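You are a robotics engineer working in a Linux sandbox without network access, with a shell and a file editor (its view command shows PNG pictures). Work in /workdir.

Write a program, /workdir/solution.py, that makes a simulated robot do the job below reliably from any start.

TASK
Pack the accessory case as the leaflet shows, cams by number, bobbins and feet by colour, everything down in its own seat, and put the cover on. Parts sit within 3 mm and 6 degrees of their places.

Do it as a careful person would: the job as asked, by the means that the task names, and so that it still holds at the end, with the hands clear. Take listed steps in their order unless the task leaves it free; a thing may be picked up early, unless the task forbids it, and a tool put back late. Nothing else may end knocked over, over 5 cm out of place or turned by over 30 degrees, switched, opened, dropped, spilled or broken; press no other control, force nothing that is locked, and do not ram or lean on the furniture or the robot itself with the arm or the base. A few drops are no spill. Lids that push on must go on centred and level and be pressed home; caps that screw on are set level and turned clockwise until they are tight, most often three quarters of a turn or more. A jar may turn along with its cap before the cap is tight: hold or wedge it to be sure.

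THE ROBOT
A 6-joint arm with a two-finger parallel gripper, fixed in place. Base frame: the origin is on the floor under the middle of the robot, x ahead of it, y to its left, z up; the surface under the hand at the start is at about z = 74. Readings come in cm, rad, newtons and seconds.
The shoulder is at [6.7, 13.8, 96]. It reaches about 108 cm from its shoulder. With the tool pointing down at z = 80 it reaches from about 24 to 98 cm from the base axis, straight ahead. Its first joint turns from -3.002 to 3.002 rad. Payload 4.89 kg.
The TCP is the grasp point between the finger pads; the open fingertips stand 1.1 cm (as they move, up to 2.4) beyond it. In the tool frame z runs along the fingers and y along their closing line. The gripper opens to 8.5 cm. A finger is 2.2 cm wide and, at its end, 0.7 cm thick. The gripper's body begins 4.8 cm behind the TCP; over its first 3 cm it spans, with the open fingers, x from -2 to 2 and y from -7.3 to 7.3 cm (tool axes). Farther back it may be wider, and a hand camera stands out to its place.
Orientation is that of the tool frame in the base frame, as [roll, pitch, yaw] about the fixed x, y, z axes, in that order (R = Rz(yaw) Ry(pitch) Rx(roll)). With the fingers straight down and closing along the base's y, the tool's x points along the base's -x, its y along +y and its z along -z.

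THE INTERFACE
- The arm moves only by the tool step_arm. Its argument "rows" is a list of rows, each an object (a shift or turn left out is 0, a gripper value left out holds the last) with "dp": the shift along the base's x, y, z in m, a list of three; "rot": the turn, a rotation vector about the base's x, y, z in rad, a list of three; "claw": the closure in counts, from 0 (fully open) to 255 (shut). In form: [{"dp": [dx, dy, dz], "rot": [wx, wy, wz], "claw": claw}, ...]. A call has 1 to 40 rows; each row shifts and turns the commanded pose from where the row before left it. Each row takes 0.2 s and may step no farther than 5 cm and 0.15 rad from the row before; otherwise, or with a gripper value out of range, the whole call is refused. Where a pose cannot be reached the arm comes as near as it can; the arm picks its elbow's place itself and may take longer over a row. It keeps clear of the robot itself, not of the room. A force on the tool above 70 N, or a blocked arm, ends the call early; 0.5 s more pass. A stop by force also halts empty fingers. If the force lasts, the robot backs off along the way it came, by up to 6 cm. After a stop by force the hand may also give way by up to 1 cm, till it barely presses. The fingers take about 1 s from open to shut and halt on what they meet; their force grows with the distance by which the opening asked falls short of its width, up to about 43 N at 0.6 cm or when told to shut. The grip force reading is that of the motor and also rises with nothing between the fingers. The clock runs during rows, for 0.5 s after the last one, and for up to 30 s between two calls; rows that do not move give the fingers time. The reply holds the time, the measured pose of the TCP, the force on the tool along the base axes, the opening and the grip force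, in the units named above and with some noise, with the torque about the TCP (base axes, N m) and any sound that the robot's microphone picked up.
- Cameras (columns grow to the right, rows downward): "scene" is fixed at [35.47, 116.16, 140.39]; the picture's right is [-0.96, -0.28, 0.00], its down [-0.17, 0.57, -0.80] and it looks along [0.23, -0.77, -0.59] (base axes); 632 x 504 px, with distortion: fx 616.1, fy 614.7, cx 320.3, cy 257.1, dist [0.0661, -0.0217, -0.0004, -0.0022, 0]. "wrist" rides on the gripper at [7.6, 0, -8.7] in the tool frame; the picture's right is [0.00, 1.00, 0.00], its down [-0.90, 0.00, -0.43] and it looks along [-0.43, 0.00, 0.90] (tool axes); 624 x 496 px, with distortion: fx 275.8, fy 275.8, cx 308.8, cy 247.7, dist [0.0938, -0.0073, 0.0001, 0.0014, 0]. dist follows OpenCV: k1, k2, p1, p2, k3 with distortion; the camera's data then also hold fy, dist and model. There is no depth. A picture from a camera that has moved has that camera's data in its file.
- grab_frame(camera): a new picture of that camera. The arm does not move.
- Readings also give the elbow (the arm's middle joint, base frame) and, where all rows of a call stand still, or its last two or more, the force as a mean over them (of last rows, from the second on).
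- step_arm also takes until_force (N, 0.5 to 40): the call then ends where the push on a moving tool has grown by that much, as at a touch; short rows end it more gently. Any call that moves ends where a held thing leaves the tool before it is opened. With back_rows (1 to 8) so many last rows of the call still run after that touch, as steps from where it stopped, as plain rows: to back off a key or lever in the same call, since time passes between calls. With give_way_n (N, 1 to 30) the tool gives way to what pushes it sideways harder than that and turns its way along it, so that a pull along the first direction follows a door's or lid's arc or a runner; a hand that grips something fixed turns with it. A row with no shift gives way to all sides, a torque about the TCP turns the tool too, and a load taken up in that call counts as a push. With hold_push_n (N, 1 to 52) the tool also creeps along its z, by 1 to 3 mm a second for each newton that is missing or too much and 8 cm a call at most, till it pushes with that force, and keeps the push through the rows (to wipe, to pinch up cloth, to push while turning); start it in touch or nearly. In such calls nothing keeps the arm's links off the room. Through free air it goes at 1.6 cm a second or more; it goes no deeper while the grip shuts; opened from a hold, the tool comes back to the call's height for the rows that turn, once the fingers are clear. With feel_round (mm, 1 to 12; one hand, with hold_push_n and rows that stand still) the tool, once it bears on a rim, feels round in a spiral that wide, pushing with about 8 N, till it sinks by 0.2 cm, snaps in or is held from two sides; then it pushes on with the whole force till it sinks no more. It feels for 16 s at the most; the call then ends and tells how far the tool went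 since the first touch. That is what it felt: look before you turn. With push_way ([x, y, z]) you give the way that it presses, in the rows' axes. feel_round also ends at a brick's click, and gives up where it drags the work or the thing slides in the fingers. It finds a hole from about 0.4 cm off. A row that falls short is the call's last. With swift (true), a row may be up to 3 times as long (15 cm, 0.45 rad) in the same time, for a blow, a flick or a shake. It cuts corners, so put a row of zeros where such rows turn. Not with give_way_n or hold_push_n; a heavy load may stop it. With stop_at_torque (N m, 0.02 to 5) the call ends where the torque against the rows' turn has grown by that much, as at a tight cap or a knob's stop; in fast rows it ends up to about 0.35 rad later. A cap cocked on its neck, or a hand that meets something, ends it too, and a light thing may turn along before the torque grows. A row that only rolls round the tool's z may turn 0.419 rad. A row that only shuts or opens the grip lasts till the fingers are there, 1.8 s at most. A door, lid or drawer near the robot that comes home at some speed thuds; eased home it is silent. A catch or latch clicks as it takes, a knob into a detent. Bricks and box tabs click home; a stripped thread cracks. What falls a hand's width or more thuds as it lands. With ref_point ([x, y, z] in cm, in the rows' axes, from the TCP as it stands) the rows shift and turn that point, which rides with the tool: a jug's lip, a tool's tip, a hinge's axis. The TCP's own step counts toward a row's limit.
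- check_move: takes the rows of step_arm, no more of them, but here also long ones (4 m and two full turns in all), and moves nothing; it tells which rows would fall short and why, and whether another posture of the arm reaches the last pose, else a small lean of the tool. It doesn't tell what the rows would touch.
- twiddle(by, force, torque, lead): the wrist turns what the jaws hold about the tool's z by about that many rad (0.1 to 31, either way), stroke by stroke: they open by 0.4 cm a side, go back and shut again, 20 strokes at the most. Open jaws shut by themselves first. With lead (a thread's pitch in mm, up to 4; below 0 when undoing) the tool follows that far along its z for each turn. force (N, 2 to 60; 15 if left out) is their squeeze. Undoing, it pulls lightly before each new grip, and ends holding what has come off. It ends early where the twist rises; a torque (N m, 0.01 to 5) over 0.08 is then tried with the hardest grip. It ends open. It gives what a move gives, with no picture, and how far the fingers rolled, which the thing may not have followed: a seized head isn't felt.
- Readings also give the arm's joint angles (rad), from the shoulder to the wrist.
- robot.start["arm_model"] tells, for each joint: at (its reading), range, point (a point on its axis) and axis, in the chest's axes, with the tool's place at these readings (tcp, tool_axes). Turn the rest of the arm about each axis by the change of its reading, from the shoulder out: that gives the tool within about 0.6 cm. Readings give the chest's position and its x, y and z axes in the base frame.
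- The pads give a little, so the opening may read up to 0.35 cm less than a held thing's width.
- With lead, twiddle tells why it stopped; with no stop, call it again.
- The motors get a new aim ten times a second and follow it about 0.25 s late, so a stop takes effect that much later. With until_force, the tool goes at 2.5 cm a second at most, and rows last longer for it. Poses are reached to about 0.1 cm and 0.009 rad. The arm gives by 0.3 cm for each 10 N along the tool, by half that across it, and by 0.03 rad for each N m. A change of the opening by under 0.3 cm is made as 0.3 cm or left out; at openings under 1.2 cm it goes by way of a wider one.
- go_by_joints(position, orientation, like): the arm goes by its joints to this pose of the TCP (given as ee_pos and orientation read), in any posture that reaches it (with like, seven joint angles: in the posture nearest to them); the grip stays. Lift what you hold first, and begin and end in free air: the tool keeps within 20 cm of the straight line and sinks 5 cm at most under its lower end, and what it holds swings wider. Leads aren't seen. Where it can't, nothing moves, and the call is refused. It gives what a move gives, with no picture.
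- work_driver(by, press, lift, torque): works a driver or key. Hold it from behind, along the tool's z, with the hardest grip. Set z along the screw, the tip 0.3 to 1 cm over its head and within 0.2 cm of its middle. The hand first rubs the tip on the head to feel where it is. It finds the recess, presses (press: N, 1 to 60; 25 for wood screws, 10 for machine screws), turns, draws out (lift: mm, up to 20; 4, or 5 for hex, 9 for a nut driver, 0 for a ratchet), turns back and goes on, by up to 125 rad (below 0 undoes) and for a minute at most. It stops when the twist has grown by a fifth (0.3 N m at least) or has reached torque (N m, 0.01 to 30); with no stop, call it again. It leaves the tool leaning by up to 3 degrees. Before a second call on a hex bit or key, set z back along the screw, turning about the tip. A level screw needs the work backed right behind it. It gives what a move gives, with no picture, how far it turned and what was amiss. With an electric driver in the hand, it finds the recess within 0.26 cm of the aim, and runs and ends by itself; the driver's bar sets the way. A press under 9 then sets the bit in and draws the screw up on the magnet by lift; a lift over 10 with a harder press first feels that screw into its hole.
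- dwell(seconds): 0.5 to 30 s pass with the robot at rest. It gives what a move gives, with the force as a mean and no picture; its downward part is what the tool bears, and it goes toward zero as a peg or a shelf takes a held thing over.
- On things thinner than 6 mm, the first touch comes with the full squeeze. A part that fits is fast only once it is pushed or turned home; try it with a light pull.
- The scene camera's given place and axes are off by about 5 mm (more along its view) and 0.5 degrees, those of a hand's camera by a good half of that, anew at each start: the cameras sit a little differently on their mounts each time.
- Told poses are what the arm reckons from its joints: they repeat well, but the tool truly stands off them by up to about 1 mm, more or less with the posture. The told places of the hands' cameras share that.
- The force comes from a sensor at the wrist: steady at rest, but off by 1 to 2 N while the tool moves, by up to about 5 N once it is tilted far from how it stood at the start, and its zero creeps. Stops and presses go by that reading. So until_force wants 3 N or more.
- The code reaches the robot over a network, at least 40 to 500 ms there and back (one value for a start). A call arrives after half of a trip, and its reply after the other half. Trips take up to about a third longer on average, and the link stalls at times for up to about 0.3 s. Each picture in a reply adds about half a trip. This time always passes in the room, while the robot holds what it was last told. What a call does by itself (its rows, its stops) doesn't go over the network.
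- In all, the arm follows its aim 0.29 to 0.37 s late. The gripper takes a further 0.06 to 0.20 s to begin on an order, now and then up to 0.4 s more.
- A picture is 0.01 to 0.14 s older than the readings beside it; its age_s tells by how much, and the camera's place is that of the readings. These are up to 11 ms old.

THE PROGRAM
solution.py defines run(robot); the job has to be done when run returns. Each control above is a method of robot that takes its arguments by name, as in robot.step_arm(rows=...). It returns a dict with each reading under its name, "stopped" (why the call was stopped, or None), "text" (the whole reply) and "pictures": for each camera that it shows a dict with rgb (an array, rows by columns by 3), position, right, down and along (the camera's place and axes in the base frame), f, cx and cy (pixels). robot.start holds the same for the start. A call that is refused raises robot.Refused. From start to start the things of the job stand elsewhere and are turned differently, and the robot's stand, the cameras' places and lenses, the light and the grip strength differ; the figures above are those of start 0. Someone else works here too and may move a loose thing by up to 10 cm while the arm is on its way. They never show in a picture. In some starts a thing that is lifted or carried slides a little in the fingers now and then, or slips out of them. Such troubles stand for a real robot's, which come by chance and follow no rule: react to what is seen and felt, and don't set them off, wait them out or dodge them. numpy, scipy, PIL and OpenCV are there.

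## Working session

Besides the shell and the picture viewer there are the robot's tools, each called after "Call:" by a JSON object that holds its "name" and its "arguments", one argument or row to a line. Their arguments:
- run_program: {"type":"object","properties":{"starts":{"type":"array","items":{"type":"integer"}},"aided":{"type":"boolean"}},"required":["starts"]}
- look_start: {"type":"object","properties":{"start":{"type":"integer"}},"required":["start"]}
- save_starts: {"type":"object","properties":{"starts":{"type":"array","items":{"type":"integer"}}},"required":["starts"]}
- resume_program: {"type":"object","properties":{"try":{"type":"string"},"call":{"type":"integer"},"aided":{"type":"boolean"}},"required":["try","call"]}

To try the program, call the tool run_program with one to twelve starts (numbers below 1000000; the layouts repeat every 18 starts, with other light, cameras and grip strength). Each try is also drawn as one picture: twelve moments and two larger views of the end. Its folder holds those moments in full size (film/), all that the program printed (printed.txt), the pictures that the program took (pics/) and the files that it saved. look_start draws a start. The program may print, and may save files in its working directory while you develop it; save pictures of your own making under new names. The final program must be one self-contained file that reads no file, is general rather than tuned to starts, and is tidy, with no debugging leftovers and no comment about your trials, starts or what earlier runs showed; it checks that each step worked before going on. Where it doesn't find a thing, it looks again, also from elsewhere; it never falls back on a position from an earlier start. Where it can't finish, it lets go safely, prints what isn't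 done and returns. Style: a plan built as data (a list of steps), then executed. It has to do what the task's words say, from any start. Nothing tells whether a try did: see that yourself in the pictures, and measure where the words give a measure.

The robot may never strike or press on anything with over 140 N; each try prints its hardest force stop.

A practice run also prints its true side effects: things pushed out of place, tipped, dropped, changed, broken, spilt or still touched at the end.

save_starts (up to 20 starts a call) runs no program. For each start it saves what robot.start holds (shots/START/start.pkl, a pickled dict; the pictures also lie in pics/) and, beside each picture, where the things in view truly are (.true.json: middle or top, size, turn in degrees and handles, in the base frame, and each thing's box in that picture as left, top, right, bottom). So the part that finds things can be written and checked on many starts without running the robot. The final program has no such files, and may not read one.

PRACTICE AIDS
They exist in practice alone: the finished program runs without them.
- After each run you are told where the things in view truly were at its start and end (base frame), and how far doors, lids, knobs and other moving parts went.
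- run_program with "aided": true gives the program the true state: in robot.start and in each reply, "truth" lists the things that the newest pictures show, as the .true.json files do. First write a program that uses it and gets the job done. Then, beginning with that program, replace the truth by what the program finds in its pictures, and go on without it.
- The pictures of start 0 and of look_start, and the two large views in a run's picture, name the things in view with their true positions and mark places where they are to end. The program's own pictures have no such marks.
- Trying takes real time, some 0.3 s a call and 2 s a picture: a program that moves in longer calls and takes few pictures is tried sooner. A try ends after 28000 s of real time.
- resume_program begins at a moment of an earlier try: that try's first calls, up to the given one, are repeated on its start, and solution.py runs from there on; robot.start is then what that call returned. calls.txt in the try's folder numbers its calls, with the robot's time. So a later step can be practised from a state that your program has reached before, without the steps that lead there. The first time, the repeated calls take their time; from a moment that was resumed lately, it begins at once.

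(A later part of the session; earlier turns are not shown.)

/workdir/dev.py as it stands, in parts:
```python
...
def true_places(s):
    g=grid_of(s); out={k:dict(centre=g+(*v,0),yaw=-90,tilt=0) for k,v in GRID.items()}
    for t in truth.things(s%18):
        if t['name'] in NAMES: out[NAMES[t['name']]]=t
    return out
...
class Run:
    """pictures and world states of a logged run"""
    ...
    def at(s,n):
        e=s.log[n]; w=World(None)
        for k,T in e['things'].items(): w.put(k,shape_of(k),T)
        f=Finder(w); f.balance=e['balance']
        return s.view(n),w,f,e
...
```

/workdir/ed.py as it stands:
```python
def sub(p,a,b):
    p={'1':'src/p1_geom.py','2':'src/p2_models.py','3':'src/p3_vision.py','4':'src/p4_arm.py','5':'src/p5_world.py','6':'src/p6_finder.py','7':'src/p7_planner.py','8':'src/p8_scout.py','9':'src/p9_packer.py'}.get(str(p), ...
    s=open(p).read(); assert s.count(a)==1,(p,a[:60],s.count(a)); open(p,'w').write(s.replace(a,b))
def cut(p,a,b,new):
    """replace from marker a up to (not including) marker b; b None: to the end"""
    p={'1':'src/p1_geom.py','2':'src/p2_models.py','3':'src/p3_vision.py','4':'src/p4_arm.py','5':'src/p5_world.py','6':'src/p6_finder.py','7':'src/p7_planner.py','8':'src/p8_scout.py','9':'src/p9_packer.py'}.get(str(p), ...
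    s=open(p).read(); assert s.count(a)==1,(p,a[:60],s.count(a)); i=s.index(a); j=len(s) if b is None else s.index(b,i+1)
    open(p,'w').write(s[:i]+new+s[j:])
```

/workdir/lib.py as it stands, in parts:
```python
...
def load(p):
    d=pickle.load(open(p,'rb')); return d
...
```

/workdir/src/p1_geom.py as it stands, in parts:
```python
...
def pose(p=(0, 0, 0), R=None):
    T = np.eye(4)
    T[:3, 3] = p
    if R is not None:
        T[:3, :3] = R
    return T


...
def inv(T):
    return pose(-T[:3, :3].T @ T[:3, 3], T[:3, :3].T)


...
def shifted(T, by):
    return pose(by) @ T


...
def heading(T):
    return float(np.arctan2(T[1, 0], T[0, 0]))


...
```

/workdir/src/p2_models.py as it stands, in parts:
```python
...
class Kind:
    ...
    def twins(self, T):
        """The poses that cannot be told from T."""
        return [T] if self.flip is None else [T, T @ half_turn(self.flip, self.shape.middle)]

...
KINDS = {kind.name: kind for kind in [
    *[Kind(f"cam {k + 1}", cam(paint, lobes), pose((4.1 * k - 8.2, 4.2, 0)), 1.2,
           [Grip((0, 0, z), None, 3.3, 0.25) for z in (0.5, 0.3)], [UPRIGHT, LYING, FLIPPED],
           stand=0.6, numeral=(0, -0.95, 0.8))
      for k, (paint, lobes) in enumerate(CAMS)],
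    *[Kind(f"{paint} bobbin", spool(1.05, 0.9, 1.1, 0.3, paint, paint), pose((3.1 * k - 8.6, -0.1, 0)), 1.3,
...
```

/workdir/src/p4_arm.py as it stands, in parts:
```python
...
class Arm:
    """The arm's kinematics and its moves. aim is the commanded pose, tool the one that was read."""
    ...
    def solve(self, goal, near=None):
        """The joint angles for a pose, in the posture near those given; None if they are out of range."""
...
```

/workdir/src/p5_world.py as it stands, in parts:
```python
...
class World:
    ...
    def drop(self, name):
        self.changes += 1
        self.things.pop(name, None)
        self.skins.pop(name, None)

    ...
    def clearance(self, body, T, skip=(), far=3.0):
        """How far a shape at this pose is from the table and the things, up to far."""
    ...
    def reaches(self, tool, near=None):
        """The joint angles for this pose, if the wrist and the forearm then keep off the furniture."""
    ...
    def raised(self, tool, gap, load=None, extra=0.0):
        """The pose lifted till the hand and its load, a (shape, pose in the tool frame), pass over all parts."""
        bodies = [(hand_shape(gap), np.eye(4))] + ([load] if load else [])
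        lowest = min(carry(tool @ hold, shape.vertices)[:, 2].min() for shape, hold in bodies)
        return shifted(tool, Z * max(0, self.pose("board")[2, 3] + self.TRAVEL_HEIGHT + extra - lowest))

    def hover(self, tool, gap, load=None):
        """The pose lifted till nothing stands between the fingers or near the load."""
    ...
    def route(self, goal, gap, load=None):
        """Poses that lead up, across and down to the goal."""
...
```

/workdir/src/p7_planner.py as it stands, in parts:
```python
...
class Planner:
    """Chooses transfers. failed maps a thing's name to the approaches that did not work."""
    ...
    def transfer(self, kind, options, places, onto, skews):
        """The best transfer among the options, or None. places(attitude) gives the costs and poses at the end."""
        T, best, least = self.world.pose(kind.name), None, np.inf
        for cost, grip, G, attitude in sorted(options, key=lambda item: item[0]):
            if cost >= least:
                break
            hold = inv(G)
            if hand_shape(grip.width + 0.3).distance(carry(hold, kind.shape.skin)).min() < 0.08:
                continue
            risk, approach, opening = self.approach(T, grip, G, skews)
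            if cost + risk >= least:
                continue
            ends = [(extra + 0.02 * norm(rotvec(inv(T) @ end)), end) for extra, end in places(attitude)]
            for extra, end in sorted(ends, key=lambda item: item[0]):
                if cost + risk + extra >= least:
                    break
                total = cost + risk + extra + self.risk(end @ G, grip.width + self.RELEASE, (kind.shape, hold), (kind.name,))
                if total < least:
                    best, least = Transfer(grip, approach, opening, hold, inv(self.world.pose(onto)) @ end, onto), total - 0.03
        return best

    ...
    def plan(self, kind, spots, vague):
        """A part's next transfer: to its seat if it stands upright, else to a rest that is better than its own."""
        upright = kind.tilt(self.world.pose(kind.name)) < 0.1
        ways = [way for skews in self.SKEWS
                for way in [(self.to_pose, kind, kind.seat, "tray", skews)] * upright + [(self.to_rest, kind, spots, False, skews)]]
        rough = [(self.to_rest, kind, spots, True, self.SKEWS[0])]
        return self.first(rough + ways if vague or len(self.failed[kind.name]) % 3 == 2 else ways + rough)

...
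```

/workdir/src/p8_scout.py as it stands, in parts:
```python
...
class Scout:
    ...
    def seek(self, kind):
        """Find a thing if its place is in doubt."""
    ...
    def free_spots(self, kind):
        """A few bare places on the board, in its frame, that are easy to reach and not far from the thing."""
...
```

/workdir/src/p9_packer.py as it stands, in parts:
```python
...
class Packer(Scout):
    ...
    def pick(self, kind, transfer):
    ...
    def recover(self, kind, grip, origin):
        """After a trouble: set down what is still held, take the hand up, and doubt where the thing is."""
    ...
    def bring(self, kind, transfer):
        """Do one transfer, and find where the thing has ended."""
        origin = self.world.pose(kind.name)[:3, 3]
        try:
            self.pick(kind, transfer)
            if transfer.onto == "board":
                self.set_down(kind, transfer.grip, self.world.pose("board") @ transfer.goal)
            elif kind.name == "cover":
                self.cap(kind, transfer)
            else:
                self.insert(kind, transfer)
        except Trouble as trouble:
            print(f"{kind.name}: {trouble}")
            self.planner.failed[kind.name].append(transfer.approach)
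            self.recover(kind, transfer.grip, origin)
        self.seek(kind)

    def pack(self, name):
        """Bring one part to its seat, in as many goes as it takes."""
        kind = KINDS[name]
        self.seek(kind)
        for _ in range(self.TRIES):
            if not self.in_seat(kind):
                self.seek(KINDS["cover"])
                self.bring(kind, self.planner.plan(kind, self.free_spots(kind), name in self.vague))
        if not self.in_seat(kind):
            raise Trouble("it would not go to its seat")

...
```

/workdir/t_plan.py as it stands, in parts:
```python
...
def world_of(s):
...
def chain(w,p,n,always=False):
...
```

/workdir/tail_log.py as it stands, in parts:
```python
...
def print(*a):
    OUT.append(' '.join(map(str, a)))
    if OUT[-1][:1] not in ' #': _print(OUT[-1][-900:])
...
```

```bash
cd /workdir && W=150 ./sec 023_start9 '# pack cam 2' '# pack cam 3' | grep -E 'plan|DROP|inspect|^[a-zC]' | head -24; W=150 ./sec 023_start9 '# pack white' '# pack brush' | grep -E 'plan|DROP|inspect|^[a-zC]' | head -24;  W=170 ./sec 023_start9 '# close' 'calls' | head -40
```

```text
    plan cam 2 onto tray open 4.70 w 3.3 grip [0.   0.   2.04] lean 0/0 skew 0 [58 0.1s]
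    DROPPED cam 2 at [71.34 21.45 85.77] [68]
cam 2: the held thing left the tool
    inspect cam 2 [71.18 20.58 76.23] False TRUE [71.2, 16.6, 76.0] y-131 t163 [75 1.4s]
    inspect cam 2 [71.27 16.62 75.63] [71.25 16.61 76.23] yaw -9.7 tilt 180 TRUE [71.2, 16.6, 76.0] y-131 t163 [83 0.7s]
    plan cam 2 onto board open 4.70 w 3.3 grip [ 0.9  -0.    2.04] lean 45/40 skew 0 [83 2.1s]
cam 2: the fingers did not get it
    inspect cam 2 [71.24 16.55 76.23] [70.75 16.48 76.23] yaw -7.8 tilt 180 TRUE [70.8, 16.5, 76.0] y-128 t165 [98 0.7s]
    plan cam 2 onto board ROUGH open 4.67 w 3.3 grip [-0.    0.    2.14] lean 0/0 skew 0 [98 0.4s]
    inspect cam 2 [81.91 10.02 75.63] [81.96  9.99 75.63] yaw -1.5 tilt 180 TRUE [82.0, 10.0, 75.6] y-121 t180 [115 0.8s]
    plan cam 2 onto board ROUGH open 4.61 w 3.2 grip [0.   0.   2.15] lean 0/0 skew 0 [115 0.3s]
    inspect cam 2 [81.91  0.02 75.63] [81.85  0.01 75.63] yaw 5.6 tilt 180 TRUE [81.9, 0.0, 75.6] y-114 t180 [134 0.8s]
    plan cam 2 onto board ROUGH open 4.50 w 3.1 grip [-0.   -0.    2.16] lean 0/0 skew 0 [134 0.3s]
    inspect cam 2 [81.91 10.02 75.63] [81.96  9.99 75.63] yaw 13.3 tilt 180 TRUE [82.0, 10.0, 75.6] y-107 t180 [151 0.8s]
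    plan cam 2 onto board ROUGH open 4.57 w 3.2 grip [ 0.   -0.    2.15] lean 0/0 skew 0 [151 0.3s]
    inspect cam 2 [81.91  0.02 75.63] [81.77  0.05 75.63] yaw 20.6 tilt 180 TRUE [81.8, 0.1, 75.6] y-99 t180 [168 0.7s]
    plan cam 2 onto board ROUGH open 4.49 w 3.1 grip [-0.   -0.    2.16] lean 0/0 skew 0 [168 0.2s]
    inspect cam 2 [81.91 10.02 75.63] [81.97  9.96 75.63] yaw -2.2 tilt 180 TRUE [82.0, 10.0, 75.6] y-122 t180 [185 0.6s]
    plan cam 2 onto board ROUGH open 4.56 w 3.2 grip [ 0.   -0.    2.15] lean 0/0 skew 0 [185 0.2s]
    inspect cam 2 [81.91  0.02 75.63] [81.9   0.08 75.63] yaw 4.9 tilt 180 TRUE [81.9, 0.1, 75.6] y-115 t180 [204 0.6s]
    plan cam 2 onto board ROUGH open 4.51 w 3.1 grip [0.   0.   2.16] lean 0/0 skew 0 [204 0.3s]
    inspect cam 2 [81.91 10.02 75.63] [81.82 10.01 75.63] yaw 12.5 tilt 180 TRUE [81.8, 10.0, 75.6] y-108 t180 [221 0.7s]
    plan cam 2 onto board ROUGH open 4.55 w 3.2 grip [-0.   -0.    2.15] lean 0/0 skew 0 [221 0.2s]
    inspect cam 2 [81.91  0.02 75.63] [81.72  0.11 75.63] yaw 20.1 tilt 180 TRUE [81.7, 0.1, 75.6] y-100 t180 [238 0.7s]
    plan white foot onto tray open 2.30 w 0.9 grip [0.   0.   1.88] lean 0/0 skew 0 [710 0.0s]
    DROPPED white foot at [65.51 31.31 85.29] [720]
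white foot: the held thing left the tool
    inspect white foot [60.79 33.17 76.23] [61.61 34.47 76.7 ] yaw -177.4 tilt 86 TRUE [61.6, 34.4, 76.6] y-180 t88 [727 1.9s]
    plan white foot onto board open 2.20 w 0.8 grip [0.   0.   2.23] lean 25/0 skew 0 [727 0.5s]
    inspect white foot [63.93 46.02 76.03] [63.88 46.14 75.86] yaw 118.5 tilt 99 TRUE [63.9, 46.1, 75.8] y120 t99 [745 0.9s]
    plan white foot onto board open 2.20 w 0.8 grip [-0.9   0.    2.23] lean 54/20 skew 0 [745 0.1s]
    inspect white foot [81.92 16.02 76.65] [82.38 15.4  76.43] yaw -64.2 tilt 0 TRUE [82.4, 15.4, 76.4] y-64 t0 [765 0.8s]
    plan white foot onto tray open 2.30 w 0.9 grip [0.   0.   1.58] lean 0/0 skew 0 [765 0.0s]
white foot: stopped in row 6: the held thing left the tool; the commanded pose is now the measured one
    inspect white foot [82.38 15.4  76.23] [81.99 15.08 76.43] yaw -65.0 tilt 0 TRUE [82.0, 15.1, 76.4] y-65 t0 [783 0.7s]
    plan white foot onto board ROUGH open 3.37 w 2.0 grip [ 0.   -0.    1.92] lean 15/0 skew 0 [783 0.3s]
    inspect white foot [81.91 10.02 76.83] [82.13 10.12 76.43] yaw -75.8 tilt 0 TRUE [82.1, 10.1, 76.4] y-75 t0 [800 0.8s]
    plan white foot onto board ROUGH open 3.27 w 2.3 grip [-0.   -0.    1.76] lean 0/0 skew 0 [800 0.3s]
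    inspect white foot [81.91 14.02 76.43] [81.67 14.1  76.43] yaw -44.0 tilt 0 TRUE [81.7, 14.1, 76.4] y-44 t0 [817 0.8s]
    plan white foot onto board ROUGH open 3.61 w 2.2 grip [ 0.   -0.    1.76] lean 0/0 skew 0 [817 0.3s]
    inspect white foot [81.92 22.02 76.43] [81.69 22.03 76.43] yaw -13.5 tilt 0 TRUE [81.7, 22.0, 76.4] y-14 t0 [834 0.8s]
    plan white foot onto board ROUGH open 3.50 w 2.1 grip [ 0.   -0.    1.76] lean 0/0 skew 0 [834 0.3s]
    inspect white foot [81.92 16.02 76.43] [81.85 15.95 76.43] yaw 15.5 tilt 0 TRUE [81.9, 15.9, 76.4] y14 t0 [851 0.8s]
    plan white foot onto board ROUGH open 3.66 w 2.3 grip [ 0.   -0.    1.76] lean 0/0 skew 0 [851 0.3s]
    inspect white foot [81.91 10.02 76.43] [82.    9.94 76.43] yaw 0.9 tilt 0 TRUE [82.0, 9.9, 76.4] y0 t0 [870 0.8s]
    plan white foot onto board ROUGH open 3.68 w 2.3 grip [ 0.   -0.    1.76] lean 0/0 skew 0 [870 0.3s]
    inspect white foot [81.92 16.02 76.43] [82.   16.26 76.43] yaw -15.4 tilt 0 TRUE [82.0, 16.2, 76.4] y-16 t0 [887 0.7s]
Could not pack the white foot: it would not go to its seat
# close  t3028 [1375]
    plan_cover cover onto tray open 3.00 w 1.6 grip [0.   0.   1.28] lean 0/0 skew 0 [1375 0.0s]
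    track cover 0.72 moved [-0.05 -0.07] 0.1 [1378 0.0s]
    fingers asked 0.60 gap 1.60 force 24 F [1.7 0.7 2.4] [1381 0.0s]
    track cover 0.62 moved [ 0.09 -0.01] -0.0 [1382 0.0s]
cover: there is no free way
    feel stop 11.34 short, F [ 1.4  0.9 -1.1] M [-0.05  0.18  0.06] [1385 0.0s]
    big cover 0.79 n1173 moved [-0.41  0.03  0.  ] -1.82 [1394]
    find_cover [76.51 55.55 79.93] yaw 89.8 tilt 0 [1394 0.7s]
# check_parts  t3071 [1394]
    track cam 1 0.75 moved [0.06 0.01] 0.4 [1400 0.0s]
    gauge cam 1 0.78 off [-0.02  0.03  0.06] [0.27 1.62 0.7 ] [1400 0.1s]
    track cam 2 0.80 moved [0.06 0.  ] 0.7 [1400 0.0s]
    gauge cam 2 0.81 off [ 0.    0.05 -0.01] [-1.78 -0.73  0.91] [1400 0.1s]
    track cam 3 0.77 moved [ 0.04 -0.04] 0.7 [1400 0.0s]
    gauge cam 3 0.78 off [0.05 0.02 0.03] [-0.32 -0.7   0.56] [1400 0.1s]
    track cam 4 0.75 moved [0.02 0.03] -0.6 [1400 0.0s]
    gauge cam 4 0.76 off [-0.03  0.    0.01] [-1.84 -0.16 -0.73] [1400 0.1s]
    track cam 5 0.77 moved [ 0.04 -0.04] 0.2 [1400 0.0s]
    gauge cam 5 0.78 off [0.03 0.02 0.04] [-0.34 -0.01  0.25] [1400 0.1s]
    track black bobbin 0.62 moved [ 0.02 -0.  ] 0.0 [1400 0.0s]
    gauge black bobbin 0.61 off [ 0.    0.04 -0.02] [ 0.43 -1.87 90.  ] [1400 0.1s]
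    track pink bobbin 0.70 moved [ 0.04 -0.05] 0.0 [1400 0.0s]
    gauge pink bobbin 0.71 off [0.05 0.02 0.04] [ -0.42   0.61 120.  ] [1400 0.1s]
    track teal bobbin 0.61 moved [-0.02 -0.03] 0.0 [1400 0.0s]
    gauge teal bobbin 0.61 off [ 0.01 -0.07  0.05] [  1.02   3.23 149.97] [1400 0.1s]
    track orange bobbin 0.62 moved [0.04 0.  ] 0.0 [1400 0.0s]
    gauge orange bobbin 0.63 off [0.   0.02 0.03] [ -1.21   1.19 120.  ] [1400 0.1s]
    track grey foot 0.68 moved [0. 0.] -0.3 [1400 0.1s]
    gauge grey foot 0.69 off [-0.    0.01  0.04] [ 0.53 -0.93  0.07] [1400 0.1s]
    track brass foot 0.70 moved [-0.03 -0.01] -0.6 [1400 0.0s]
    gauge brass foot 0.74 off [ 0.01 -0.1   0.02] [-1.88  0.65  0.18] [1400 0.1s]
    track white foot 0.65 moved [-0.05  0.01] 0.3 [1400 0.0s]
    gauge white foot 0.66 off [-0.01 -0.05  0.08] [0.69 0.66 0.8 ] [1400 0.1s]
    track brush 0.69 moved [0.01 0.08] 0.3 [1400 0.1s]
    gauge brush 0.71 off [-0.   -0.11 -0.1 ] [-3.98 -1.9  -0.05] [1400 0.1s]
    track reel 0.73 moved [-0.02  0.02] -0.0 [1400 0.0s]
    gauge reel 0.78 off [0.01 0.11 0.06] [ 1.2  -1.9  89.99] [1400 0.1s]
    track needle tube 0.67 moved [ 0.03 -0.06] 0.0 [1400 0.1s]
    gauge needle tube 0.69 off [0.1  0.01 0.01] [-0.58 -0.2  90.  ] [1400 0.1s]
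```

```bash
cd /workdir && W=170 ./sec 023_start9 '# close' 'calls' | grep -E 'cover|feel|lower' ; grep -E 'call (13[789][0-9]|140[0-9]|141[0-9]) ' runs/023_start9/steps.txt | cut -c1-150; cat t_plan.py
```

```text
    plan_cover cover onto tray open 3.00 w 1.6 grip [0.   0.   1.28] lean 0/0 skew 0 [1375 0.0s]
    track cover 0.72 moved [-0.05 -0.07] 0.1 [1378 0.0s]
    track cover 0.62 moved [ 0.09 -0.01] -0.0 [1382 0.0s]
cover: there is no free way
    feel stop 11.34 short, F [ 1.4  0.9 -1.1] M [-0.05  0.18  0.06] [1385 0.0s]
    big cover 0.79 n1173 moved [-0.41  0.03  0.  ] -1.82 [1394]
    find_cover [76.51 55.55 79.93] yaw 89.8 tilt 0 [1394 0.7s]
    plan_cover cover onto tray open 3.00 w 1.6 grip [0.   0.   1.28] lean 0/0 skew 0 [1400 0.0s]
    track cover 0.73 moved [-0.01  0.04] -0.0 [1403 0.0s]
    track cover 0.68 moved [-0.06 -0.03] -0.0 [1407 0.0s]
cover: there is no free way
    feel stop 11.42 short, F [ 1.4  0.7 -1.4] M [-0.22  0.19  0.02] [1410 0.0s]
    big cover 0.78 n1154 moved [-0.33  0.08  0.  ] -1.84 [1419]
    find_cover [76.59 55.6  79.93] yaw 89.8 tilt 0 [1419 0.6s]
    plan_cover cover onto tray open 3.00 w 1.6 grip [0.   0.   1.28] lean 15/15 skew 0 [1425 0.0s]
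    track cover 0.73 moved [-0.03  0.06] 0.0 [1428 0.0s]
    track cover 0.66 moved [-0.07 -0.03] -0.0 [1432 0.0s]
    lower short 0.03 miss [-0.01  0.04] F [0.8 1.5 2.9] [1440 0.0s]
    gauge cover 0.79 off [0.02 0.11 0.02] [ -0.27  -0.85 179.93] [1449 0.1s]
    big cover 0.46 n1197 moved [-0.65  0.06  0.  ] -1.38 [1449]
    big cover 0.80 n1199 moved [-0.33 -0.   -0.68] -1.78 [1449]
    big cover 0.80 n1199 moved [ 0.17 -0.   -2.68] -1.78 [1449]
    find_cover [69.56 29.03 80.75] yaw 89.9 tilt 1 [1449 2.3s]
The case is packed and its cover is on.
      call 1370 1 {} t3019 [68.16 30.84 88.57] F [1.3 0.7 0.7] M [-0.11  0.2  -0.01] gap 8.53 0.1 None 
      call 1372 22 {} t3025 [68.14 27.01 88.52] F [1.3 1.1 0.8] M [-0.16  0.21  0.01] gap 8.53 0.1 None 
      call 1374 13 {} t3028 [74.71 28.79 90.5 ] F [1.5 0.4 0.6] M [-0.07  0.21  0.02] gap 8.53 0.1 None 
      call 1376 1 {} t3033 [74.71 28.79 90.5 ] F [1.  0.6 0.8] M [-0.09  0.13  0.02] gap 2.95 0.1 None 
      call 1377 22 {} t3039 [76.46 55.59 88.19] F [1.8 0.7 1.4] M [-0.09  0.26  0.03] gap 2.95 0.0 None 
      call 1379 2 {} t3040 [76.45 55.44 88.2 ] F [1.6 0.6 1.3] M [-0.09  0.23  0.03] gap 2.95 0.0 None 
      call 1380 10 {'until_force': 6} t3043 [76.46 55.48 85.41] F [1.5 1.  1.2] M [-0.13  0.2   0.04] gap 2.95 0.1 None 
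      call 1381 1 {} t3044 [76.47 55.48 85.43] F [1.7 0.7 2.4] M [-0.15  0.27  0.03] gap 1.6 23.7 None 
      call 1383 6 {'until_force': 12} t3047 [76.51 55.5  86.4 ] F [ 1.6  0.7 -3.6] M [-0.1   0.2   0.01] gap 1.6 23.6 None 
      call 1384 1 {} t3048 [76.52 55.51 86.41] F [ 1.4  0.6 -3.3] M [-0.09  0.17  0.01] gap 1.6 23.8 None 
      call 1385 29 {'until_force': 4} t3049 [76.51 55.48 85.43] F [ 1.4  0.9 -1.1] M [-0.05  0.18  0.06] gap 1.6 23.8 stopped in row 4: the force on t
      call 1386 1 {} t3050 [76.51 55.49 85.44] F [1.7 0.7 1.1] M [-0.11  0.26  0.03] gap 2.15 0.1 None 
      call 1387 8 {'until_force': 12} t3053 [76.47 55.46 86.89] F [1.7 0.8 0.6] M [-0.11  0.23  0.02] gap 2.15 0.1 None 
      call 1388 2 {} t3054 [76.48 55.49 88.34] F [1.5 0.9 1.1] M [-0.13  0.2   0.01] gap 2.15 0.1 None 
      call 1389 2 {} t3055 [76.48 55.48 88.34] F [1.7 0.8 0.9] M [-0.12  0.23  0.02] gap 2.15 0.1 None 
      call 1390 35 {} t3063 [ 76.81  53.87 103.99] F [1.9 1.1 1. ] M [-0.18  0.26  0.08] gap 2.15 0.0 None 
      call 1391 1 {} t3065 [ 76.8   53.88 103.99] F [1.9 1.4 1. ] M [-0.22  0.26  0.08] gap 8.53 0.2 None 
      call 1393 24 {} t3071 [ 75.1   55.82 104.01] F [1.2 0.3 1.3] M [-0.02  0.21 -0.01] gap 8.53 0.1 None 
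      call 1395 12 {} t3075 [68.16 30.88 88.72] F [1.4 0.9 1.4] M [-0.13  0.2   0.01] gap 8.53 0.0 None 
      call 1397 23 {} t3081 [68.33 27.13 88.68] F [2.  0.9 1. ] M [-0.14  0.29  0.02] gap 8.53 0.0 None 
      call 1399 13 {} t3085 [74.92 28.93 90.66] F [1.5 0.4 0.5] M [-0.06  0.23  0.01] gap 8.53 0.1 None 
      call 1401 1 {} t3090 [74.92 28.92 90.67] F [1.1 0.6 0.3] M [-0.08  0.17  0.02] gap 3.0 0.1 None 
      call 1402 20 {} t3095 [76.61 55.61 88.3 ] F [1.9 0.9 0.7] M [-0.13  0.26  0.04] gap 3.0 0.0 None 
      call 1404 2 {} t3096 [76.55 55.53 88.29] F [1.8 0.8 0.6] M [-0.1   0.27  0.06] gap 3.0 0.1 None 
      call 1405 10 {'until_force': 6} t3099 [76.55 55.53 85.56] F [1.9 0.3 1.2] M [-0.04  0.25  0.03] gap 3.0 0.0 None 
      call 1406 1 {} t3100 [76.55 55.53 85.55] F [1.4 0.6 0.7] M [-0.04  0.24  0.07] gap 1.6 22.2 None 
      call 1408 6 {'until_force': 12} t3103 [76.58 55.53 86.55] F [ 1.9  0.2 -3.7] M [-0.02  0.27  0.  ] gap 1.6 22.0 None 
      call 1409 1 {} t3104 [76.58 55.53 86.53] F [ 1.6  0.4 -3.9] M [-0.04  0.23  0.  ] gap 1.6 22.4 None 
      call 1410 29 {'until_force': 4} t3105 [76.57 55.54 85.53] F [ 1.4  0.7 -1.4] M [-0.22  0.19  0.02] gap 1.6 21.9 stopped in row 4: the force on t
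      call 1411 1 {} t3107 [76.59 55.55 85.53] F [1.4 0.7 1.1] M [-0.12  0.17  0.03] gap 2.15 0.0 None 
      call 1412 8 {'until_force': 12} t3109 [76.59 55.55 87.01] F [1.7 0.8 0.4] M [-0.1   0.25  0.01] gap 2.15 0.0 None 
      call 1413 2 {} t3110 [76.59 55.56 88.44] F [2.1 1.  0.1] M [-0.12  0.28  0.02] gap 2.15 0.0 None 
      call 1414 2 {} t3112 [76.59 55.56 88.45] F [1.9 0.8 0.5] M [-0.09  0.26  0.02] gap 2.15 0.0 None 
      call 1415 9 {} t3114 [ 76.74  54.02 103.87] F [2.  1.3 0.1] M [-0.17  0.26  0.06] gap 2.15 0.0 None 
      call 1416 1 {} t3116 [ 76.74  54.02 103.86] F [2.  1.2 0.1] M [-0.17  0.25  0.06] gap 8.47 0.0 None 
      call 1418 24 {} t3122 [ 74.94  55.96 103.92] F [1.2 0.6 1. ] M [-0.08  0.16  0.01] gap 8.47 0.0 None 
exec(open('/workdir/dev.py').read())
import sys,types
def world_of(s):
    st=pickle.load(open(f'shots/{s}/start.pkl','rb')); arm=Arm(types.SimpleNamespace(start=st)); w=World(arm)
    g=grid_of(s); T=pose(g+(0,23.5,.6),turn(-Z*np.pi/2)); w.put('tray',TRAY,T)
    B=T@pose((0,5.5,-1.6),turn(Z*np.pi/2)); w.put('board',BOARD,B)
    for name,(shape,at) in FURNITURE.items(): w.put(name,shape,B@pose((*at,-1.2)))
    tp=true_places(s)
    C=T@pose((-26.5,7,-1.6))
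    if s==2: C=pose((65.5,59,75.2))
    w.put('cover',KINDS['cover'].shape,C)
    for n,t in tp.items():
        if n=='cover': continue
        k=KINDS[n]; down=k.downs[0]
        if t['tilt']>45:
            down=k.downs[1] if 'foot' not in n or t['tilt']<95 else k.downs[2]
        P=pose(R=turn(Z*np.radians(t['yaw'])))@k.rests([down])[0]; c=np.array(t['centre'])
        w.put(n,k.shape,shifted(P,c-carry(P,k.shape.middle)))
    return w
def spots_of(w,k):
    me=types.SimpleNamespace(world=w,load=None,finder=types.SimpleNamespace(is_bare=lambda *a:True),overview=None)
    return Scout.free_spots(me,k)
def settle(k,goal):
    """where it comes to rest"""
    if k.rights_itself(goal):
        tw=min(k.twins(goal),key=lambda T:-T[2,2]); R=turn(swing(tw[:3,2],Z))@tw[:3,:3]
    else:
        if k.round:
            a=angle_between(goal[2,:3],Z); d=min((np.array(d,float) for d in k.downs),key=lambda d:abs(angle_between(d,-Z)-a))
            b=angle_between(d,-Z); R=turn(unit(np.cross(Z,goal[:3,2]))*(b-a))@goal[:3,:3]
        else:
            tw,d=min(((tw,np.array(d,float)) for tw in k.twins(goal) for d in k.downs),key=lambda p:angle_between(-p[0][2,:3],p[1]))
            R=turn(swing(tw[:3,:3]@d,-Z))@tw[:3,:3]
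    return shifted(k.grounded(R),np.r_[carry(goal,k.shape.middle)[:2],carry(goal,k.shape.vertices)[:,2].min()])
def chain(w,p,n,always=False):
    k=KINDS[n]
    for stage in range(6):
        t=time.time()
        try: tr=p.plan_cover(k.seat,'tray') if n=='cover' else p.plan(k,spots_of(w,k),False)
        except Trouble as e: print('   ',n,'FAIL',e,'%.1fs'%(time.time()-t)); break
        a=w.pose(n)@tr.approach; goal=w.pose(tr.onto)@tr.goal; b=goal@inv(tr.hold)
        la,lb=[np.degrees(angle_between(x[:3,2],-Z)) for x in (a,b)]
        ra=w.clearance(hand_shape(tr.opening),a); rb=w.clearance(hand_shape(tr.grip.width+.55),b,(n,)); t=time.time()-t
        if always or la>1 or lb>1 or ra<.2 or rb<.14 or tr.onto!='tray' or t>2.5:
            print('    %-13s %-5s %s tilt %3.0f>%3.0f lean %2.0f/%2.0f room %.2f/%.2f open +%.2f yaw %4.0f/%4.0f'%(n,tr.onto,'R' if tr.grip.rough else ' ',np.degrees(k.tilt(w.pose(n))),np.degrees(k.tilt(goal)),la,lb,ra,rb,tr.opening-tr.grip.width,np.degrees(heading(a)),np.degrees(heading(b))),carry(tr.hold,tr.grip.point),'w%.1f %.1fs'%(tr.grip.width,t))
        w.put(n,k.shape,goal if tr.onto=='tray' else settle(k,goal))
        if tr.onto=='tray': break
if __name__=='__main__':
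  for s in map(int,sys.argv[1:]):
    w=world_of(s); p=Planner(w); print('layout',s)
    for n,k in KINDS.items(): chain(w,p,n)
```

```bash
cd /workdir && cat > t_route.py <<'E'
exec(open('/workdir/t_plan.py').read().split("if __name__")[0])
r=Run('023_start9'); v,w,f,e=r.at(1382)
st=pickle.load(open('shots/9/start.pkl','rb')); arm=Arm(types.SimpleNamespace(start=st)); w.arm=arm
print(arm.limits, arm.zero)
tool=shifted(e['tool'],Z); q=arm.solve(tool); print(q); 
k=KINDS['cover']; hold=inv(e['tool'])@w.pose('cover'); w.drop('cover')
arm.reading=dict(arm.reading); j=np.array(arm.reading['joint angles'],float); j[arm.moving]=q; arm.reading['joint angles']=j; arm.aim=tool
for end in k.twins(w.pose('tray')@k.seat):
    g=w.hover(end@inv(hold),1.6,(k.shape,hold)); print(g[:3,3],np.degrees(heading(g)),w.reaches(g))
    try: print(len(w.route(g,1.6,(k.shape,hold))))
    except Trouble as t: print(t)
for dz in (0,3,6,9,12,15,18): print(dz,arm.solve(shifted(tool,Z*dz)))
for n in w.things: print(n,w.clearance(k.shape,tool@hold,[m for m in w.things if m!=n]).__round__(2),end='; ')
E
python t_route.py
```

```text
[[-2.97  2.97]
 [-1.66  1.95]
 [ 0.03  2.86]
 [-1.15  4.76]
 [-2.97  2.97]
 [-3.05  3.05]] [-0.17 -0.01  1.77  1.76  1.57 -0.17]
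[0.52 1.2  0.4  1.59 1.57 2.09]
[69.58 29.04 93.17] -90.03882281504855 [ 0.24  0.55  1.41  1.97  1.57 -1.33]
there is no free way
[69.44 29.03 93.17] 89.96117718495105 [0.24 0.55 1.4  1.95 1.57 1.81]
there is no free way
0 [0.52 1.2  0.4  1.59 1.57 2.09]
3 [0.52 1.2  0.31 1.51 1.57 2.09]
6 None
9 None
12 None
15 None
18 None
tray 2.2; board 1.0; leaflet 2.2; left basket 2.2; right basket 2.2; cam 1's stand 2.2; cam 1 2.2; cam 2's stand 2.2; cam 3's stand 2.2; cam 3 2.2; cam 4's stand 2.2; cam 4 2.2; cam 5's stand 2.2; cam 5 2.2; black bobbin's stand 2.2; black bobbin 2.2; pink bobbin's stand 2.2; pink bobbin 2.2; teal bobbin's stand 2.2; teal bobbin 2.2; orange bobbin's stand 2.2; orange bobbin 2.2; grey foot 2.2; brass foot 2.2; brush 2.2; reel 2.2; needle tube 2.2; oiler 2.2; cam 2 2.2; white foot 2.2; 
```

```bash
cd /workdir && cat > e1.py <<'E'
from ed import *
sub(9,'''        """Do one transfer, and find where the thing has ended."""
        origin = self.world.pose(kind.name)[:3, 3]
        try:
            self.pick(kind, transfer)
''','''        """Do one transfer, and find where the thing has ended. Returns whether the fingers got hold of it."""
        origin, got = self.world.pose(kind.name)[:3, 3], False
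        try:
            self.pick(kind, transfer)
            got = True
''')
sub(9,'''            self.recover(kind, transfer.grip, origin)
        self.seek(kind)
''','''            self.recover(kind, transfer.grip, origin)
        self.seek(kind)
        return got
''')
sub(9,'''        kind = KINDS[name]
        self.seek(kind)
''','''        kind, misses = KINDS[name], 0
        self.seek(kind)
''')
sub(9,'''                self.bring(kind, self.planner.plan(kind, self.free_spots(kind), name in self.vague))
''','''                transfer = self.planner.plan(kind, self.free_spots(kind), name in self.vague or misses % 3 == 2)
                misses = 0 if self.bring(kind, transfer) else misses + 1
''')
sub(7,'''rough + ways if vague or len(self.failed[kind.name]) % 3 == 2 else''','''rough + ways if vague else''')
sub(7,'''            if cost + risk >= least:
                continue
''','''            if cost + risk >= least or self.world.reaches(self.world.raised(T @ G, 0, (kind.shape, hold), 1)) is None:
                continue
''')
E
python e1.py && ./mk tail_log.py tail_z.py tail_a.py && python t_plan.py 3 6 9 12 13 | cut -c1-130; cat tail_a.py; ls runs | tail -5; df -h . | tail -1
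```

```text
layout 3
    grey foot     tray    tilt   0>  0 lean 15/15 room 0.21/0.69 open +1.40 yaw  144/  90 [-0.3   0.    2.08] w0.8 0.2s
    brush         tray    tilt   0>  0 lean 15/15 room 0.40/0.20 open +1.40 yaw -124/  90 [-0.    0.    2.33] w1.0 0.3s
    cover         tray    tilt   0>  0 lean 30/30 room 0.65/1.82 open +1.40 yaw  -90/ -90 [0.   0.   1.28] w1.6 0.5s
layout 6
    brush         tray    tilt   0>  0 lean 15/15 room 0.40/0.20 open +1.40 yaw -144/  90 [-0.    0.    2.33] w1.0 0.2s
    needle tube   board   tilt  90> 85 lean 15/20 room 0.27/0.29 open +1.40 yaw  179/-165 [-0.    0.    2.18] w1.4 1.4s
    needle tube   board   tilt  90>  5 lean 45/40 room 0.17/1.75 open +1.40 yaw -165/-165 [-0.6  -0.    2.03] w1.5 0.4s
    cover         tray    tilt   0>  0 lean 30/30 room 0.65/1.83 open +1.40 yaw  -90/ -90 [0.   0.   1.28] w1.6 0.5s
layout 9
    grey foot     tray    tilt   0>  0 lean 30/30 room 0.32/0.20 open +0.65 yaw -144/-180 [0.   0.   1.73] w0.9 0.3s
    white foot    tray    tilt   0>  0 lean  0/ 0 room 0.12/0.78 open +1.40 yaw  171/-180 [0.   0.   1.88] w0.9 0.1s
layout 12
    reel          tray    tilt   0>  0 lean 15/15 room 0.73/0.69 open +1.40 yaw  179/ 180 [0.   0.   1.51] w3.0 1.5s
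    oiler         tray    tilt   0>  0 lean 15/15 room 0.70/0.29 open +1.40 yaw  137/ 120 [ 0.  -0.   1.8] w2.4 2.5s
    cover         tray    tilt   0>  0 lean 30/30 room 0.65/1.82 open +1.40 yaw  -90/ -90 [0.   0.   1.28] w1.6 0.4s
layout 13
    reel          tray    tilt   0>  0 lean 30/30 room 0.45/0.78 open +1.40 yaw -129/-135 [-0.   -0.    1.51] w3.0 5.2s
    cover         tray    tilt   0>  0 lean 30/30 room 0.65/1.82 open +1.40 yaw  -90/ -90 [0.   0.   1.28] w1.6 0.4s
_run = run
def run(robot): spied(robot, _run)
020_start8
021_start6
022_start6
023_start5
023_start9
/dev/vda        252G  2.9G   79G   4% /
```

```bash
cd /workdir && cat > t_c.py <<'E'
exec(open('/workdir/t_plan.py').read().split("if __name__")[0])
for s in range(18):
    w=world_of(s); tp=true_places(s)
    print(s,w.pose('tray')[:3,3],w.pose('cover')[:3,3],tp.get('cover',{}).get('centre'),tp.get('cover',{}).get('yaw'))
w=world_of(9); p=Planner(w); chain(w,p,'cover',True)
E
python t_c.py; grep find_cover runs/023_start9/trace.txt | head -3
```

```text
0 [64.5 39.  76.8] [71.5 65.5 75.2] None None
1 [74.5 19.  76.8] [81.5 45.5 75.2] None None
2 [59.5 29.  76.8] [65.5 59.  75.2] None None
3 [74.5 34.  76.8] [81.5 60.5 75.2] None None
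4 [64.5 34.  76.8] [71.5 60.5 75.2] None None
5 [64.5 39.  76.8] [71.5 65.5 75.2] None None
6 [74.5 34.  76.8] [81.5 60.5 75.2] None None
7 [69.5 34.  76.8] [76.5 60.5 75.2] None None
8 [59.5 39.  76.8] [66.5 65.5 75.2] None None
9 [69.5 29.  76.8] [76.5 55.5 75.2] None None
10 [74.5 29.  76.8] [81.5 55.5 75.2] None None
11 [74.5 24.  76.8] [81.5 50.5 75.2] None None
12 [79.5 24.  76.8] [86.5 50.5 75.2] None None
13 [79.5 24.  76.8] [86.5 50.5 75.2] None None
14 [74.5 24.  76.8] [81.5 50.5 75.2] None None
15 [74.5 29.  76.8] [81.5 55.5 75.2] None None
16 [64.5 19.  76.8] [71.5 45.5 75.2] None None
17 [64.5 24.  76.8] [71.5 50.5 75.2] None None
    cover         tray    tilt   0>  0 lean  0/ 0 room 0.77/3.00 open +1.40 yaw   90/  90 [0.3  0.   1.28] w1.6 0.1s
    find_cover [76.45 55.41 80.56] yaw 90.2 tilt 0 [12 1.9s]
    find_cover [76.54 55.54 79.93] yaw 89.9 tilt 0 [22 0.9s]
    find_cover [76.51 55.55 79.93] yaw 89.8 tilt 0 [1394 0.7s]
```

```bash
cd /workdir && cat > e1.py <<'E'
from ed import *
sub(7,'''(kind.shape, hold), 1)) is None''','''(kind.shape, hold), 3)) is None''')
E
python e1.py && ./mk tail_log.py tail_z.py tail_a.py && python t_plan.py 3 9 10 12 13 | cut -c1-130
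```

```text
layout 3
    grey foot     tray    tilt   0>  0 lean 15/15 room 0.21/0.69 open +1.40 yaw  144/  90 [-0.3   0.    2.08] w0.8 0.2s
    brush         tray    tilt   0>  0 lean 15/15 room 0.40/0.20 open +1.40 yaw -124/  90 [-0.    0.    2.33] w1.0 0.3s
    cover         tray    tilt   0>  0 lean 30/30 room 0.65/1.82 open +1.40 yaw  -90/ -90 [0.   0.   1.28] w1.6 0.5s
layout 9
    grey foot     tray    tilt   0>  0 lean 30/30 room 0.32/0.20 open +0.65 yaw -144/-180 [0.   0.   1.73] w0.9 0.3s
    white foot    tray    tilt   0>  0 lean  0/ 0 room 0.12/0.78 open +1.40 yaw  171/-180 [0.   0.   1.88] w0.9 0.1s
    cover         tray    tilt   0>  0 lean 15/15 room 0.77/1.95 open +1.40 yaw  -90/ -90 [0.   0.   1.28] w1.6 0.2s
layout 10
    grey foot     board   tilt  99> 90 lean  9/ 0 room 0.14/0.65 open +1.40 yaw -163/-165 [-0.3   0.    2.23] w0.8 0.6s
    grey foot     board   tilt  99> 25 lean 54/20 room 0.17/0.78 open +1.40 yaw   15/  15 [-0.9   0.    2.08] w0.8 0.1s
    reel          tray    tilt   0>  0 lean 15/15 room 0.73/0.69 open +1.40 yaw  178/ 180 [-0.   -0.    1.51] w3.0 2.3s
    cover         tray    tilt   0>  0 lean 30/30 room 0.65/1.82 open +1.40 yaw  -90/ -90 [0.   0.   1.28] w1.6 0.5s
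layout 12
    reel          tray    tilt   0>  0 lean 15/15 room 0.73/0.69 open +1.40 yaw  179/ 180 [0.   0.   1.51] w3.0 1.5s
    oiler         tray    tilt   0>  0 lean 15/15 room 0.70/0.29 open +1.40 yaw  137/ 120 [ 0.  -0.   1.8] w2.4 2.6s
    cover         tray    tilt   0>  0 lean 30/30 room 0.65/1.82 open +1.40 yaw  -90/ -90 [0.   0.   1.28] w1.6 0.5s
layout 13
    reel          tray    tilt   0>  0 lean 30/30 room 0.45/0.78 open +1.40 yaw -129/-135 [-0.   -0.    1.51] w3.0 5.3s
    cover         tray    tilt   0>  0 lean 30/30 room 0.65/1.82 open +1.40 yaw  -90/ -90 [0.   0.   1.28] w1.6 0.4s
```

Call:
{"name": "run_program", "arguments": {
  "starts": [3,10,11,14,15,16],
  "aided": true
}}

```text
start 3: the program ran to its end; ended at 788 s after 415 calls; force stops 0; side effects: none; picture: runs/024_start3/film.png
truly, at the start (base frame, cm): stitch cam middle [81.0, 10.5, 76.2], turned -90.0 degrees; stitch cam middle [74.5, 17.5, 76.2], turned -90.0 degrees; stitch cam middle [74.5, 3.5, 76.2], turned -90.0 degrees; stitch cam middle [68.0, 10.5, 76.2], turned -90.0 degrees; stitch cam middle [81.0, 17.5, 76.2], turned -90.0 degrees; wound bobbin middle [68.0, 3.5, 76.2], turned -90.0 degrees; wound bobbin middle [68.0, 17.5, 76.2], turned -90.0 degrees; wound bobbin middle [81.0, 3.5, 76.2], turned -90.0 degrees; wound bobbin middle [74.5, 10.5, 76.2], turned -90.0 degrees; zigzag foot middle [71.3, 53.9, 76.4], turned -36.0 degrees; roller foot middle [69.1, 48.2, 76.4], turned -7.0 degrees; glide foot middle [61.9, 45.0, 75.2], turned 58.0 degrees; waxed thread reel middle [87.9, 29.3, 77.3], turned 8.0 degrees; oiler middle [94.1, 5.6, 77.8], turned 77.0 degrees; needle tube middle [78.5, -0.4, 77.7], turned -61.0 degrees; race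 brush middle [67.7, 70.6, 75.9], turned 56.0 degrees
truly, at the end (base frame, cm): accessory case cover middle [74.5, 34.0, 80.8], turned -90.0 degrees; accessory case base middle [74.5, 34.0, 77.7], turned -90.0 degrees; blue shorts middle [74.6, -19.5, 77.1], its own corners (two of the hem, then the upper outer ends) [[73.4, -25.2, 74.5], [73.8, -14.2, 74.5], [76.6, -15.5, 77.3], [78.7, -15.6, 74.5]], the middle of its top edge [72.6, -10.3, 77.8], 25% lying open; accessory case board middle [80.0, 34.0, 75.2], turned -90.0 degrees; grey mending basket middle [76.0, -19.4, 77.0], turned -90.0 degrees
reel: it is not where it was
The case is packed and its cover is on.
calls 415 pics 97 cpu 69

start 10: the program ran to its end; ended at 865 s after 411 calls; force stops 0; side effects: none; picture: runs/024_start10/film.png
truly, at the start (base frame, cm): stitch cam middle [81.0, 5.5, 76.2], turned -90.0 degrees; stitch cam middle [74.5, 12.5, 76.2], turned -90.0 degrees; stitch cam middle [74.5, -1.5, 76.2], turned -90.0 degrees; stitch cam middle [68.0, 5.5, 76.2], turned -90.0 degrees; stitch cam middle [81.0, 12.5, 76.2], turned -90.0 degrees; wound bobbin middle [68.0, -1.5, 76.2], turned -90.0 degrees; wound bobbin middle [68.0, 12.5, 76.2], turned -90.0 degrees; wound bobbin middle [81.0, -1.5, 76.2], turned -90.0 degrees; wound bobbin middle [74.5, 5.5, 76.2], turned -90.0 degrees; zigzag foot middle [61.8, 30.8, 74.6], turned -163.0 degrees; roller foot middle [58.0, 28.0, 75.2], turned -67.0 degrees; glide foot middle [60.7, 14.7, 75.2], turned -10.0 degrees; waxed thread reel middle [91.8, 39.4, 77.3], turned -2.0 degrees; oiler middle [77.3, -8.3, 77.8], turned 0.0 degrees; needle tube middle [88.8, 4.8, 77.7], turned -173.0 degrees; race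 brush middle [66.5, 58.8, 75.9], turned 96.0 degrees
truly, at the end (base frame, cm): accessory case cover middle [74.5, 29.0, 80.8], turned -90.0 degrees; accessory case base middle [74.5, 29.0, 77.7], turned -90.0 degrees
The case is packed and its cover is on.
calls 411 pics 91 cpu 67

start 11: the program ran to its end; ended at 862 s after 367 calls; force stops 0; side effects: none; picture: runs/024_start11/film.png
truly, at the start (base frame, cm): stitch cam middle [81.0, 0.5, 76.2], turned -90.0 degrees; stitch cam middle [74.5, 7.5, 76.2], turned -90.0 degrees; stitch cam middle [74.5, -6.5, 76.2], turned -90.0 degrees; stitch cam middle [68.0, 0.5, 76.2], turned -90.0 degrees; stitch cam middle [81.0, 7.5, 76.2], turned -90.0 degrees; wound bobbin middle [68.0, -6.5, 76.2], turned -90.0 degrees; wound bobbin middle [68.0, 7.5, 76.2], turned -90.0 degrees; wound bobbin middle [81.0, -6.5, 76.2], turned -90.0 degrees; wound bobbin middle [74.5, 0.5, 76.2], turned -90.0 degrees; zigzag foot middle [60.8, 36.1, 75.2], turned 52.0 degrees; roller foot middle [70.7, 48.6, 76.4], turned 0.0 degrees; glide foot middle [63.4, 30.4, 75.2], turned -173.0 degrees; waxed thread reel middle [89.2, 32.8, 77.3], turned -77.0 degrees; oiler middle [77.6, -13.8, 77.8], turned -40.0 degrees; needle tube middle [91.8, -2.0, 77.7], turned 34.0 degrees; race brush middle [69.7, 40.0, 75.9], turned -43.0 degrees
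truly, at the end (base frame, cm): accessory case cover middle [74.4, 24.0, 80.8], turned -90.0 degrees; blue shorts middle [74.6, -29.5, 77.1], its own corners (two of the hem, then the upper outer ends) [[73.4, -35.2, 74.5], [73.8, -24.2, 74.5], [76.6, -25.5, 77.3], [78.7, -25.6, 74.5]], the middle of its top edge [72.6, -20.3, 77.8], 25% lying open; grey mending basket middle [76.0, -29.4, 77.0], turned -90.0 degrees; folded blue shorts middle [52.0, -47.2, 76.3], turned -90.0 degrees; folded blue shorts middle [50.6, -48.0, 74.7], turned -91.0 degrees
The case is packed and its cover is on.
calls 367 pics 83 cpu 58

start 14: the program ran to its end; ended at 801 s after 400 calls; force stops 0; side effects: none; picture: runs/024_start14/film.png
truly, at the start (base frame, cm): stitch cam middle [81.0, 0.5, 76.2], turned -90.0 degrees; stitch cam middle [74.5, 7.5, 76.2], turned -90.0 degrees; stitch cam middle [74.5, -6.5, 76.2], turned -90.0 degrees; stitch cam middle [68.0, 0.5, 76.2], turned -90.0 degrees; stitch cam middle [81.0, 7.5, 76.2], turned -90.0 degrees; wound bobbin middle [68.0, -6.5, 76.2], turned -90.0 degrees; wound bobbin middle [68.0, 7.5, 76.2], turned -90.0 degrees; wound bobbin middle [81.0, -6.5, 76.2], turned -90.0 degrees; wound bobbin middle [74.5, 0.5, 76.2], turned -90.0 degrees; zigzag foot middle [67.2, 42.9, 76.4], turned -105.0 degrees; roller foot middle [68.2, 47.5, 76.4], turned -138.0 degrees; glide foot middle [66.8, 61.6, 76.4], turned 91.0 degrees; waxed thread reel middle [87.7, 17.4, 77.3], turned -49.0 degrees; oiler middle [88.5, -3.5, 77.8], turned -90.0 degrees; needle tube middle [90.9, 0.2, 77.7], turned 139.0 degrees; race brush middle [69.5, 58.5, 75.9], turned 0.0 degrees
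truly, at the end (base frame, cm): accessory case cover middle [74.5, 24.1, 80.8], turned -90.0 degrees; folded blue shorts middle [52.0, -47.2, 76.3], turned -90.0 degrees; folded blue shorts middle [50.6, -48.0, 74.7], turned -91.0 degrees; blue shorts middle [74.6, -29.5, 77.1], its own corners (two of the hem, then the upper outer ends) [[73.4, -35.2, 74.5], [73.8, -24.2, 74.5], [76.6, -25.5, 77.3], [78.7, -25.6, 74.5]], the middle of its top edge [72.6, -20.3, 77.8], 25% lying open; grey mending basket middle [76.0, -29.4, 77.0], turned -90.0 degrees
teal bobbin: stopped in row 7: the held thing left the tool; the commanded pose is now the measured one
The case is packed and its cover is on.
calls 400 pics 90 cpu 60

start 15: the program ran to its end; ended at 764 s after 403 calls; force stops 0; side effects: none; picture: runs/024_start15/film.png
truly, at the start (base frame, cm): stitch cam middle [81.0, 5.5, 76.2], turned -90.0 degrees; stitch cam middle [74.5, 12.5, 76.2], turned -90.0 degrees; stitch cam middle [74.5, -1.5, 76.2], turned -90.0 degrees; stitch cam middle [68.0, 5.5, 76.2], turned -90.0 degrees; stitch cam middle [81.0, 12.5, 76.2], turned -90.0 degrees; wound bobbin middle [68.0, -1.5, 76.2], turned -90.0 degrees; wound bobbin middle [68.0, 12.5, 76.2], turned -90.0 degrees; wound bobbin middle [81.0, -1.5, 76.2], turned -90.0 degrees; wound bobbin middle [74.5, 5.5, 76.2], turned -90.0 degrees; zigzag foot middle [60.9, 40.1, 75.2], turned -141.0 degrees; roller foot middle [70.4, 50.1, 76.4], turned 90.0 degrees; glide foot middle [60.5, 30.4, 75.2], turned -7.0 degrees; waxed thread reel middle [90.9, 16.2, 77.3], turned -179.0 degrees; oiler middle [92.4, 3.9, 77.8], turned -70.0 degrees; needle tube middle [86.4, -2.5, 77.7], turned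 31.0 degrees; race brush middle [65.4, 56.3, 75.9], turned 7.0 degrees
truly, at the end (base frame, cm): accessory case cover middle [74.5, 28.9, 80.8], turned -90.0 degrees
cam 1: the fingers did not get it
The case is packed and its cover is on.
calls 403 pics 86 cpu 61

start 16: the program ran to its end; ended at 862 s after 378 calls; force stops 0; side effects: none; picture: runs/024_start16/film.png
truly, at the start (base frame, cm): stitch cam middle [71.0, -4.5, 76.2], turned -90.0 degrees; stitch cam middle [64.5, 2.5, 76.2], turned -90.0 degrees; stitch cam middle [64.5, -11.5, 76.2], turned -90.0 degrees; stitch cam middle [58.0, -4.5, 76.2], turned -90.0 degrees; stitch cam middle [71.0, 2.5, 76.2], turned -90.0 degrees; wound bobbin middle [58.0, -11.5, 76.2], turned -90.0 degrees; wound bobbin middle [58.0, 2.5, 76.2], turned -90.0 degrees; wound bobbin middle [71.0, -11.5, 76.2], turned -90.0 degrees; wound bobbin middle [64.5, -4.5, 76.2], turned -90.0 degrees; zigzag foot middle [51.6, 33.5, 75.2], turned -17.0 degrees; roller foot middle [60.2, 56.7, 76.4], turned -73.0 degrees; glide foot middle [49.8, 8.5, 75.2], turned -81.0 degrees; waxed thread reel middle [77.4, 3.0, 77.3], turned 83.0 degrees; oiler middle [72.6, -16.3, 77.8], turned 138.0 degrees; needle tube middle [64.5, -16.6, 77.7], turned -162.0 degrees; race brush middle [56.7, 49.9, 75.9], turned -121.0 degrees
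truly, at the end (base frame, cm): accessory case cover middle [64.5, 19.0, 80.8], turned -90.0 degrees; blue shorts middle [64.6, -34.5, 77.1], its own corners (two of the hem, then the upper outer ends) [[63.4, -40.2, 74.5], [63.8, -29.2, 74.5], [66.6, -30.5, 77.3], [68.7, -30.6, 74.5]], the middle of its top edge [62.6, -25.3, 77.8], 25% lying open; grey mending basket middle [66.0, -34.4, 77.0], turned -90.0 degrees; folded blue shorts middle [42.0, -52.2, 76.3], turned -90.0 degrees
The case is packed and its cover is on.
calls 378 pics 83 cpu 57
```

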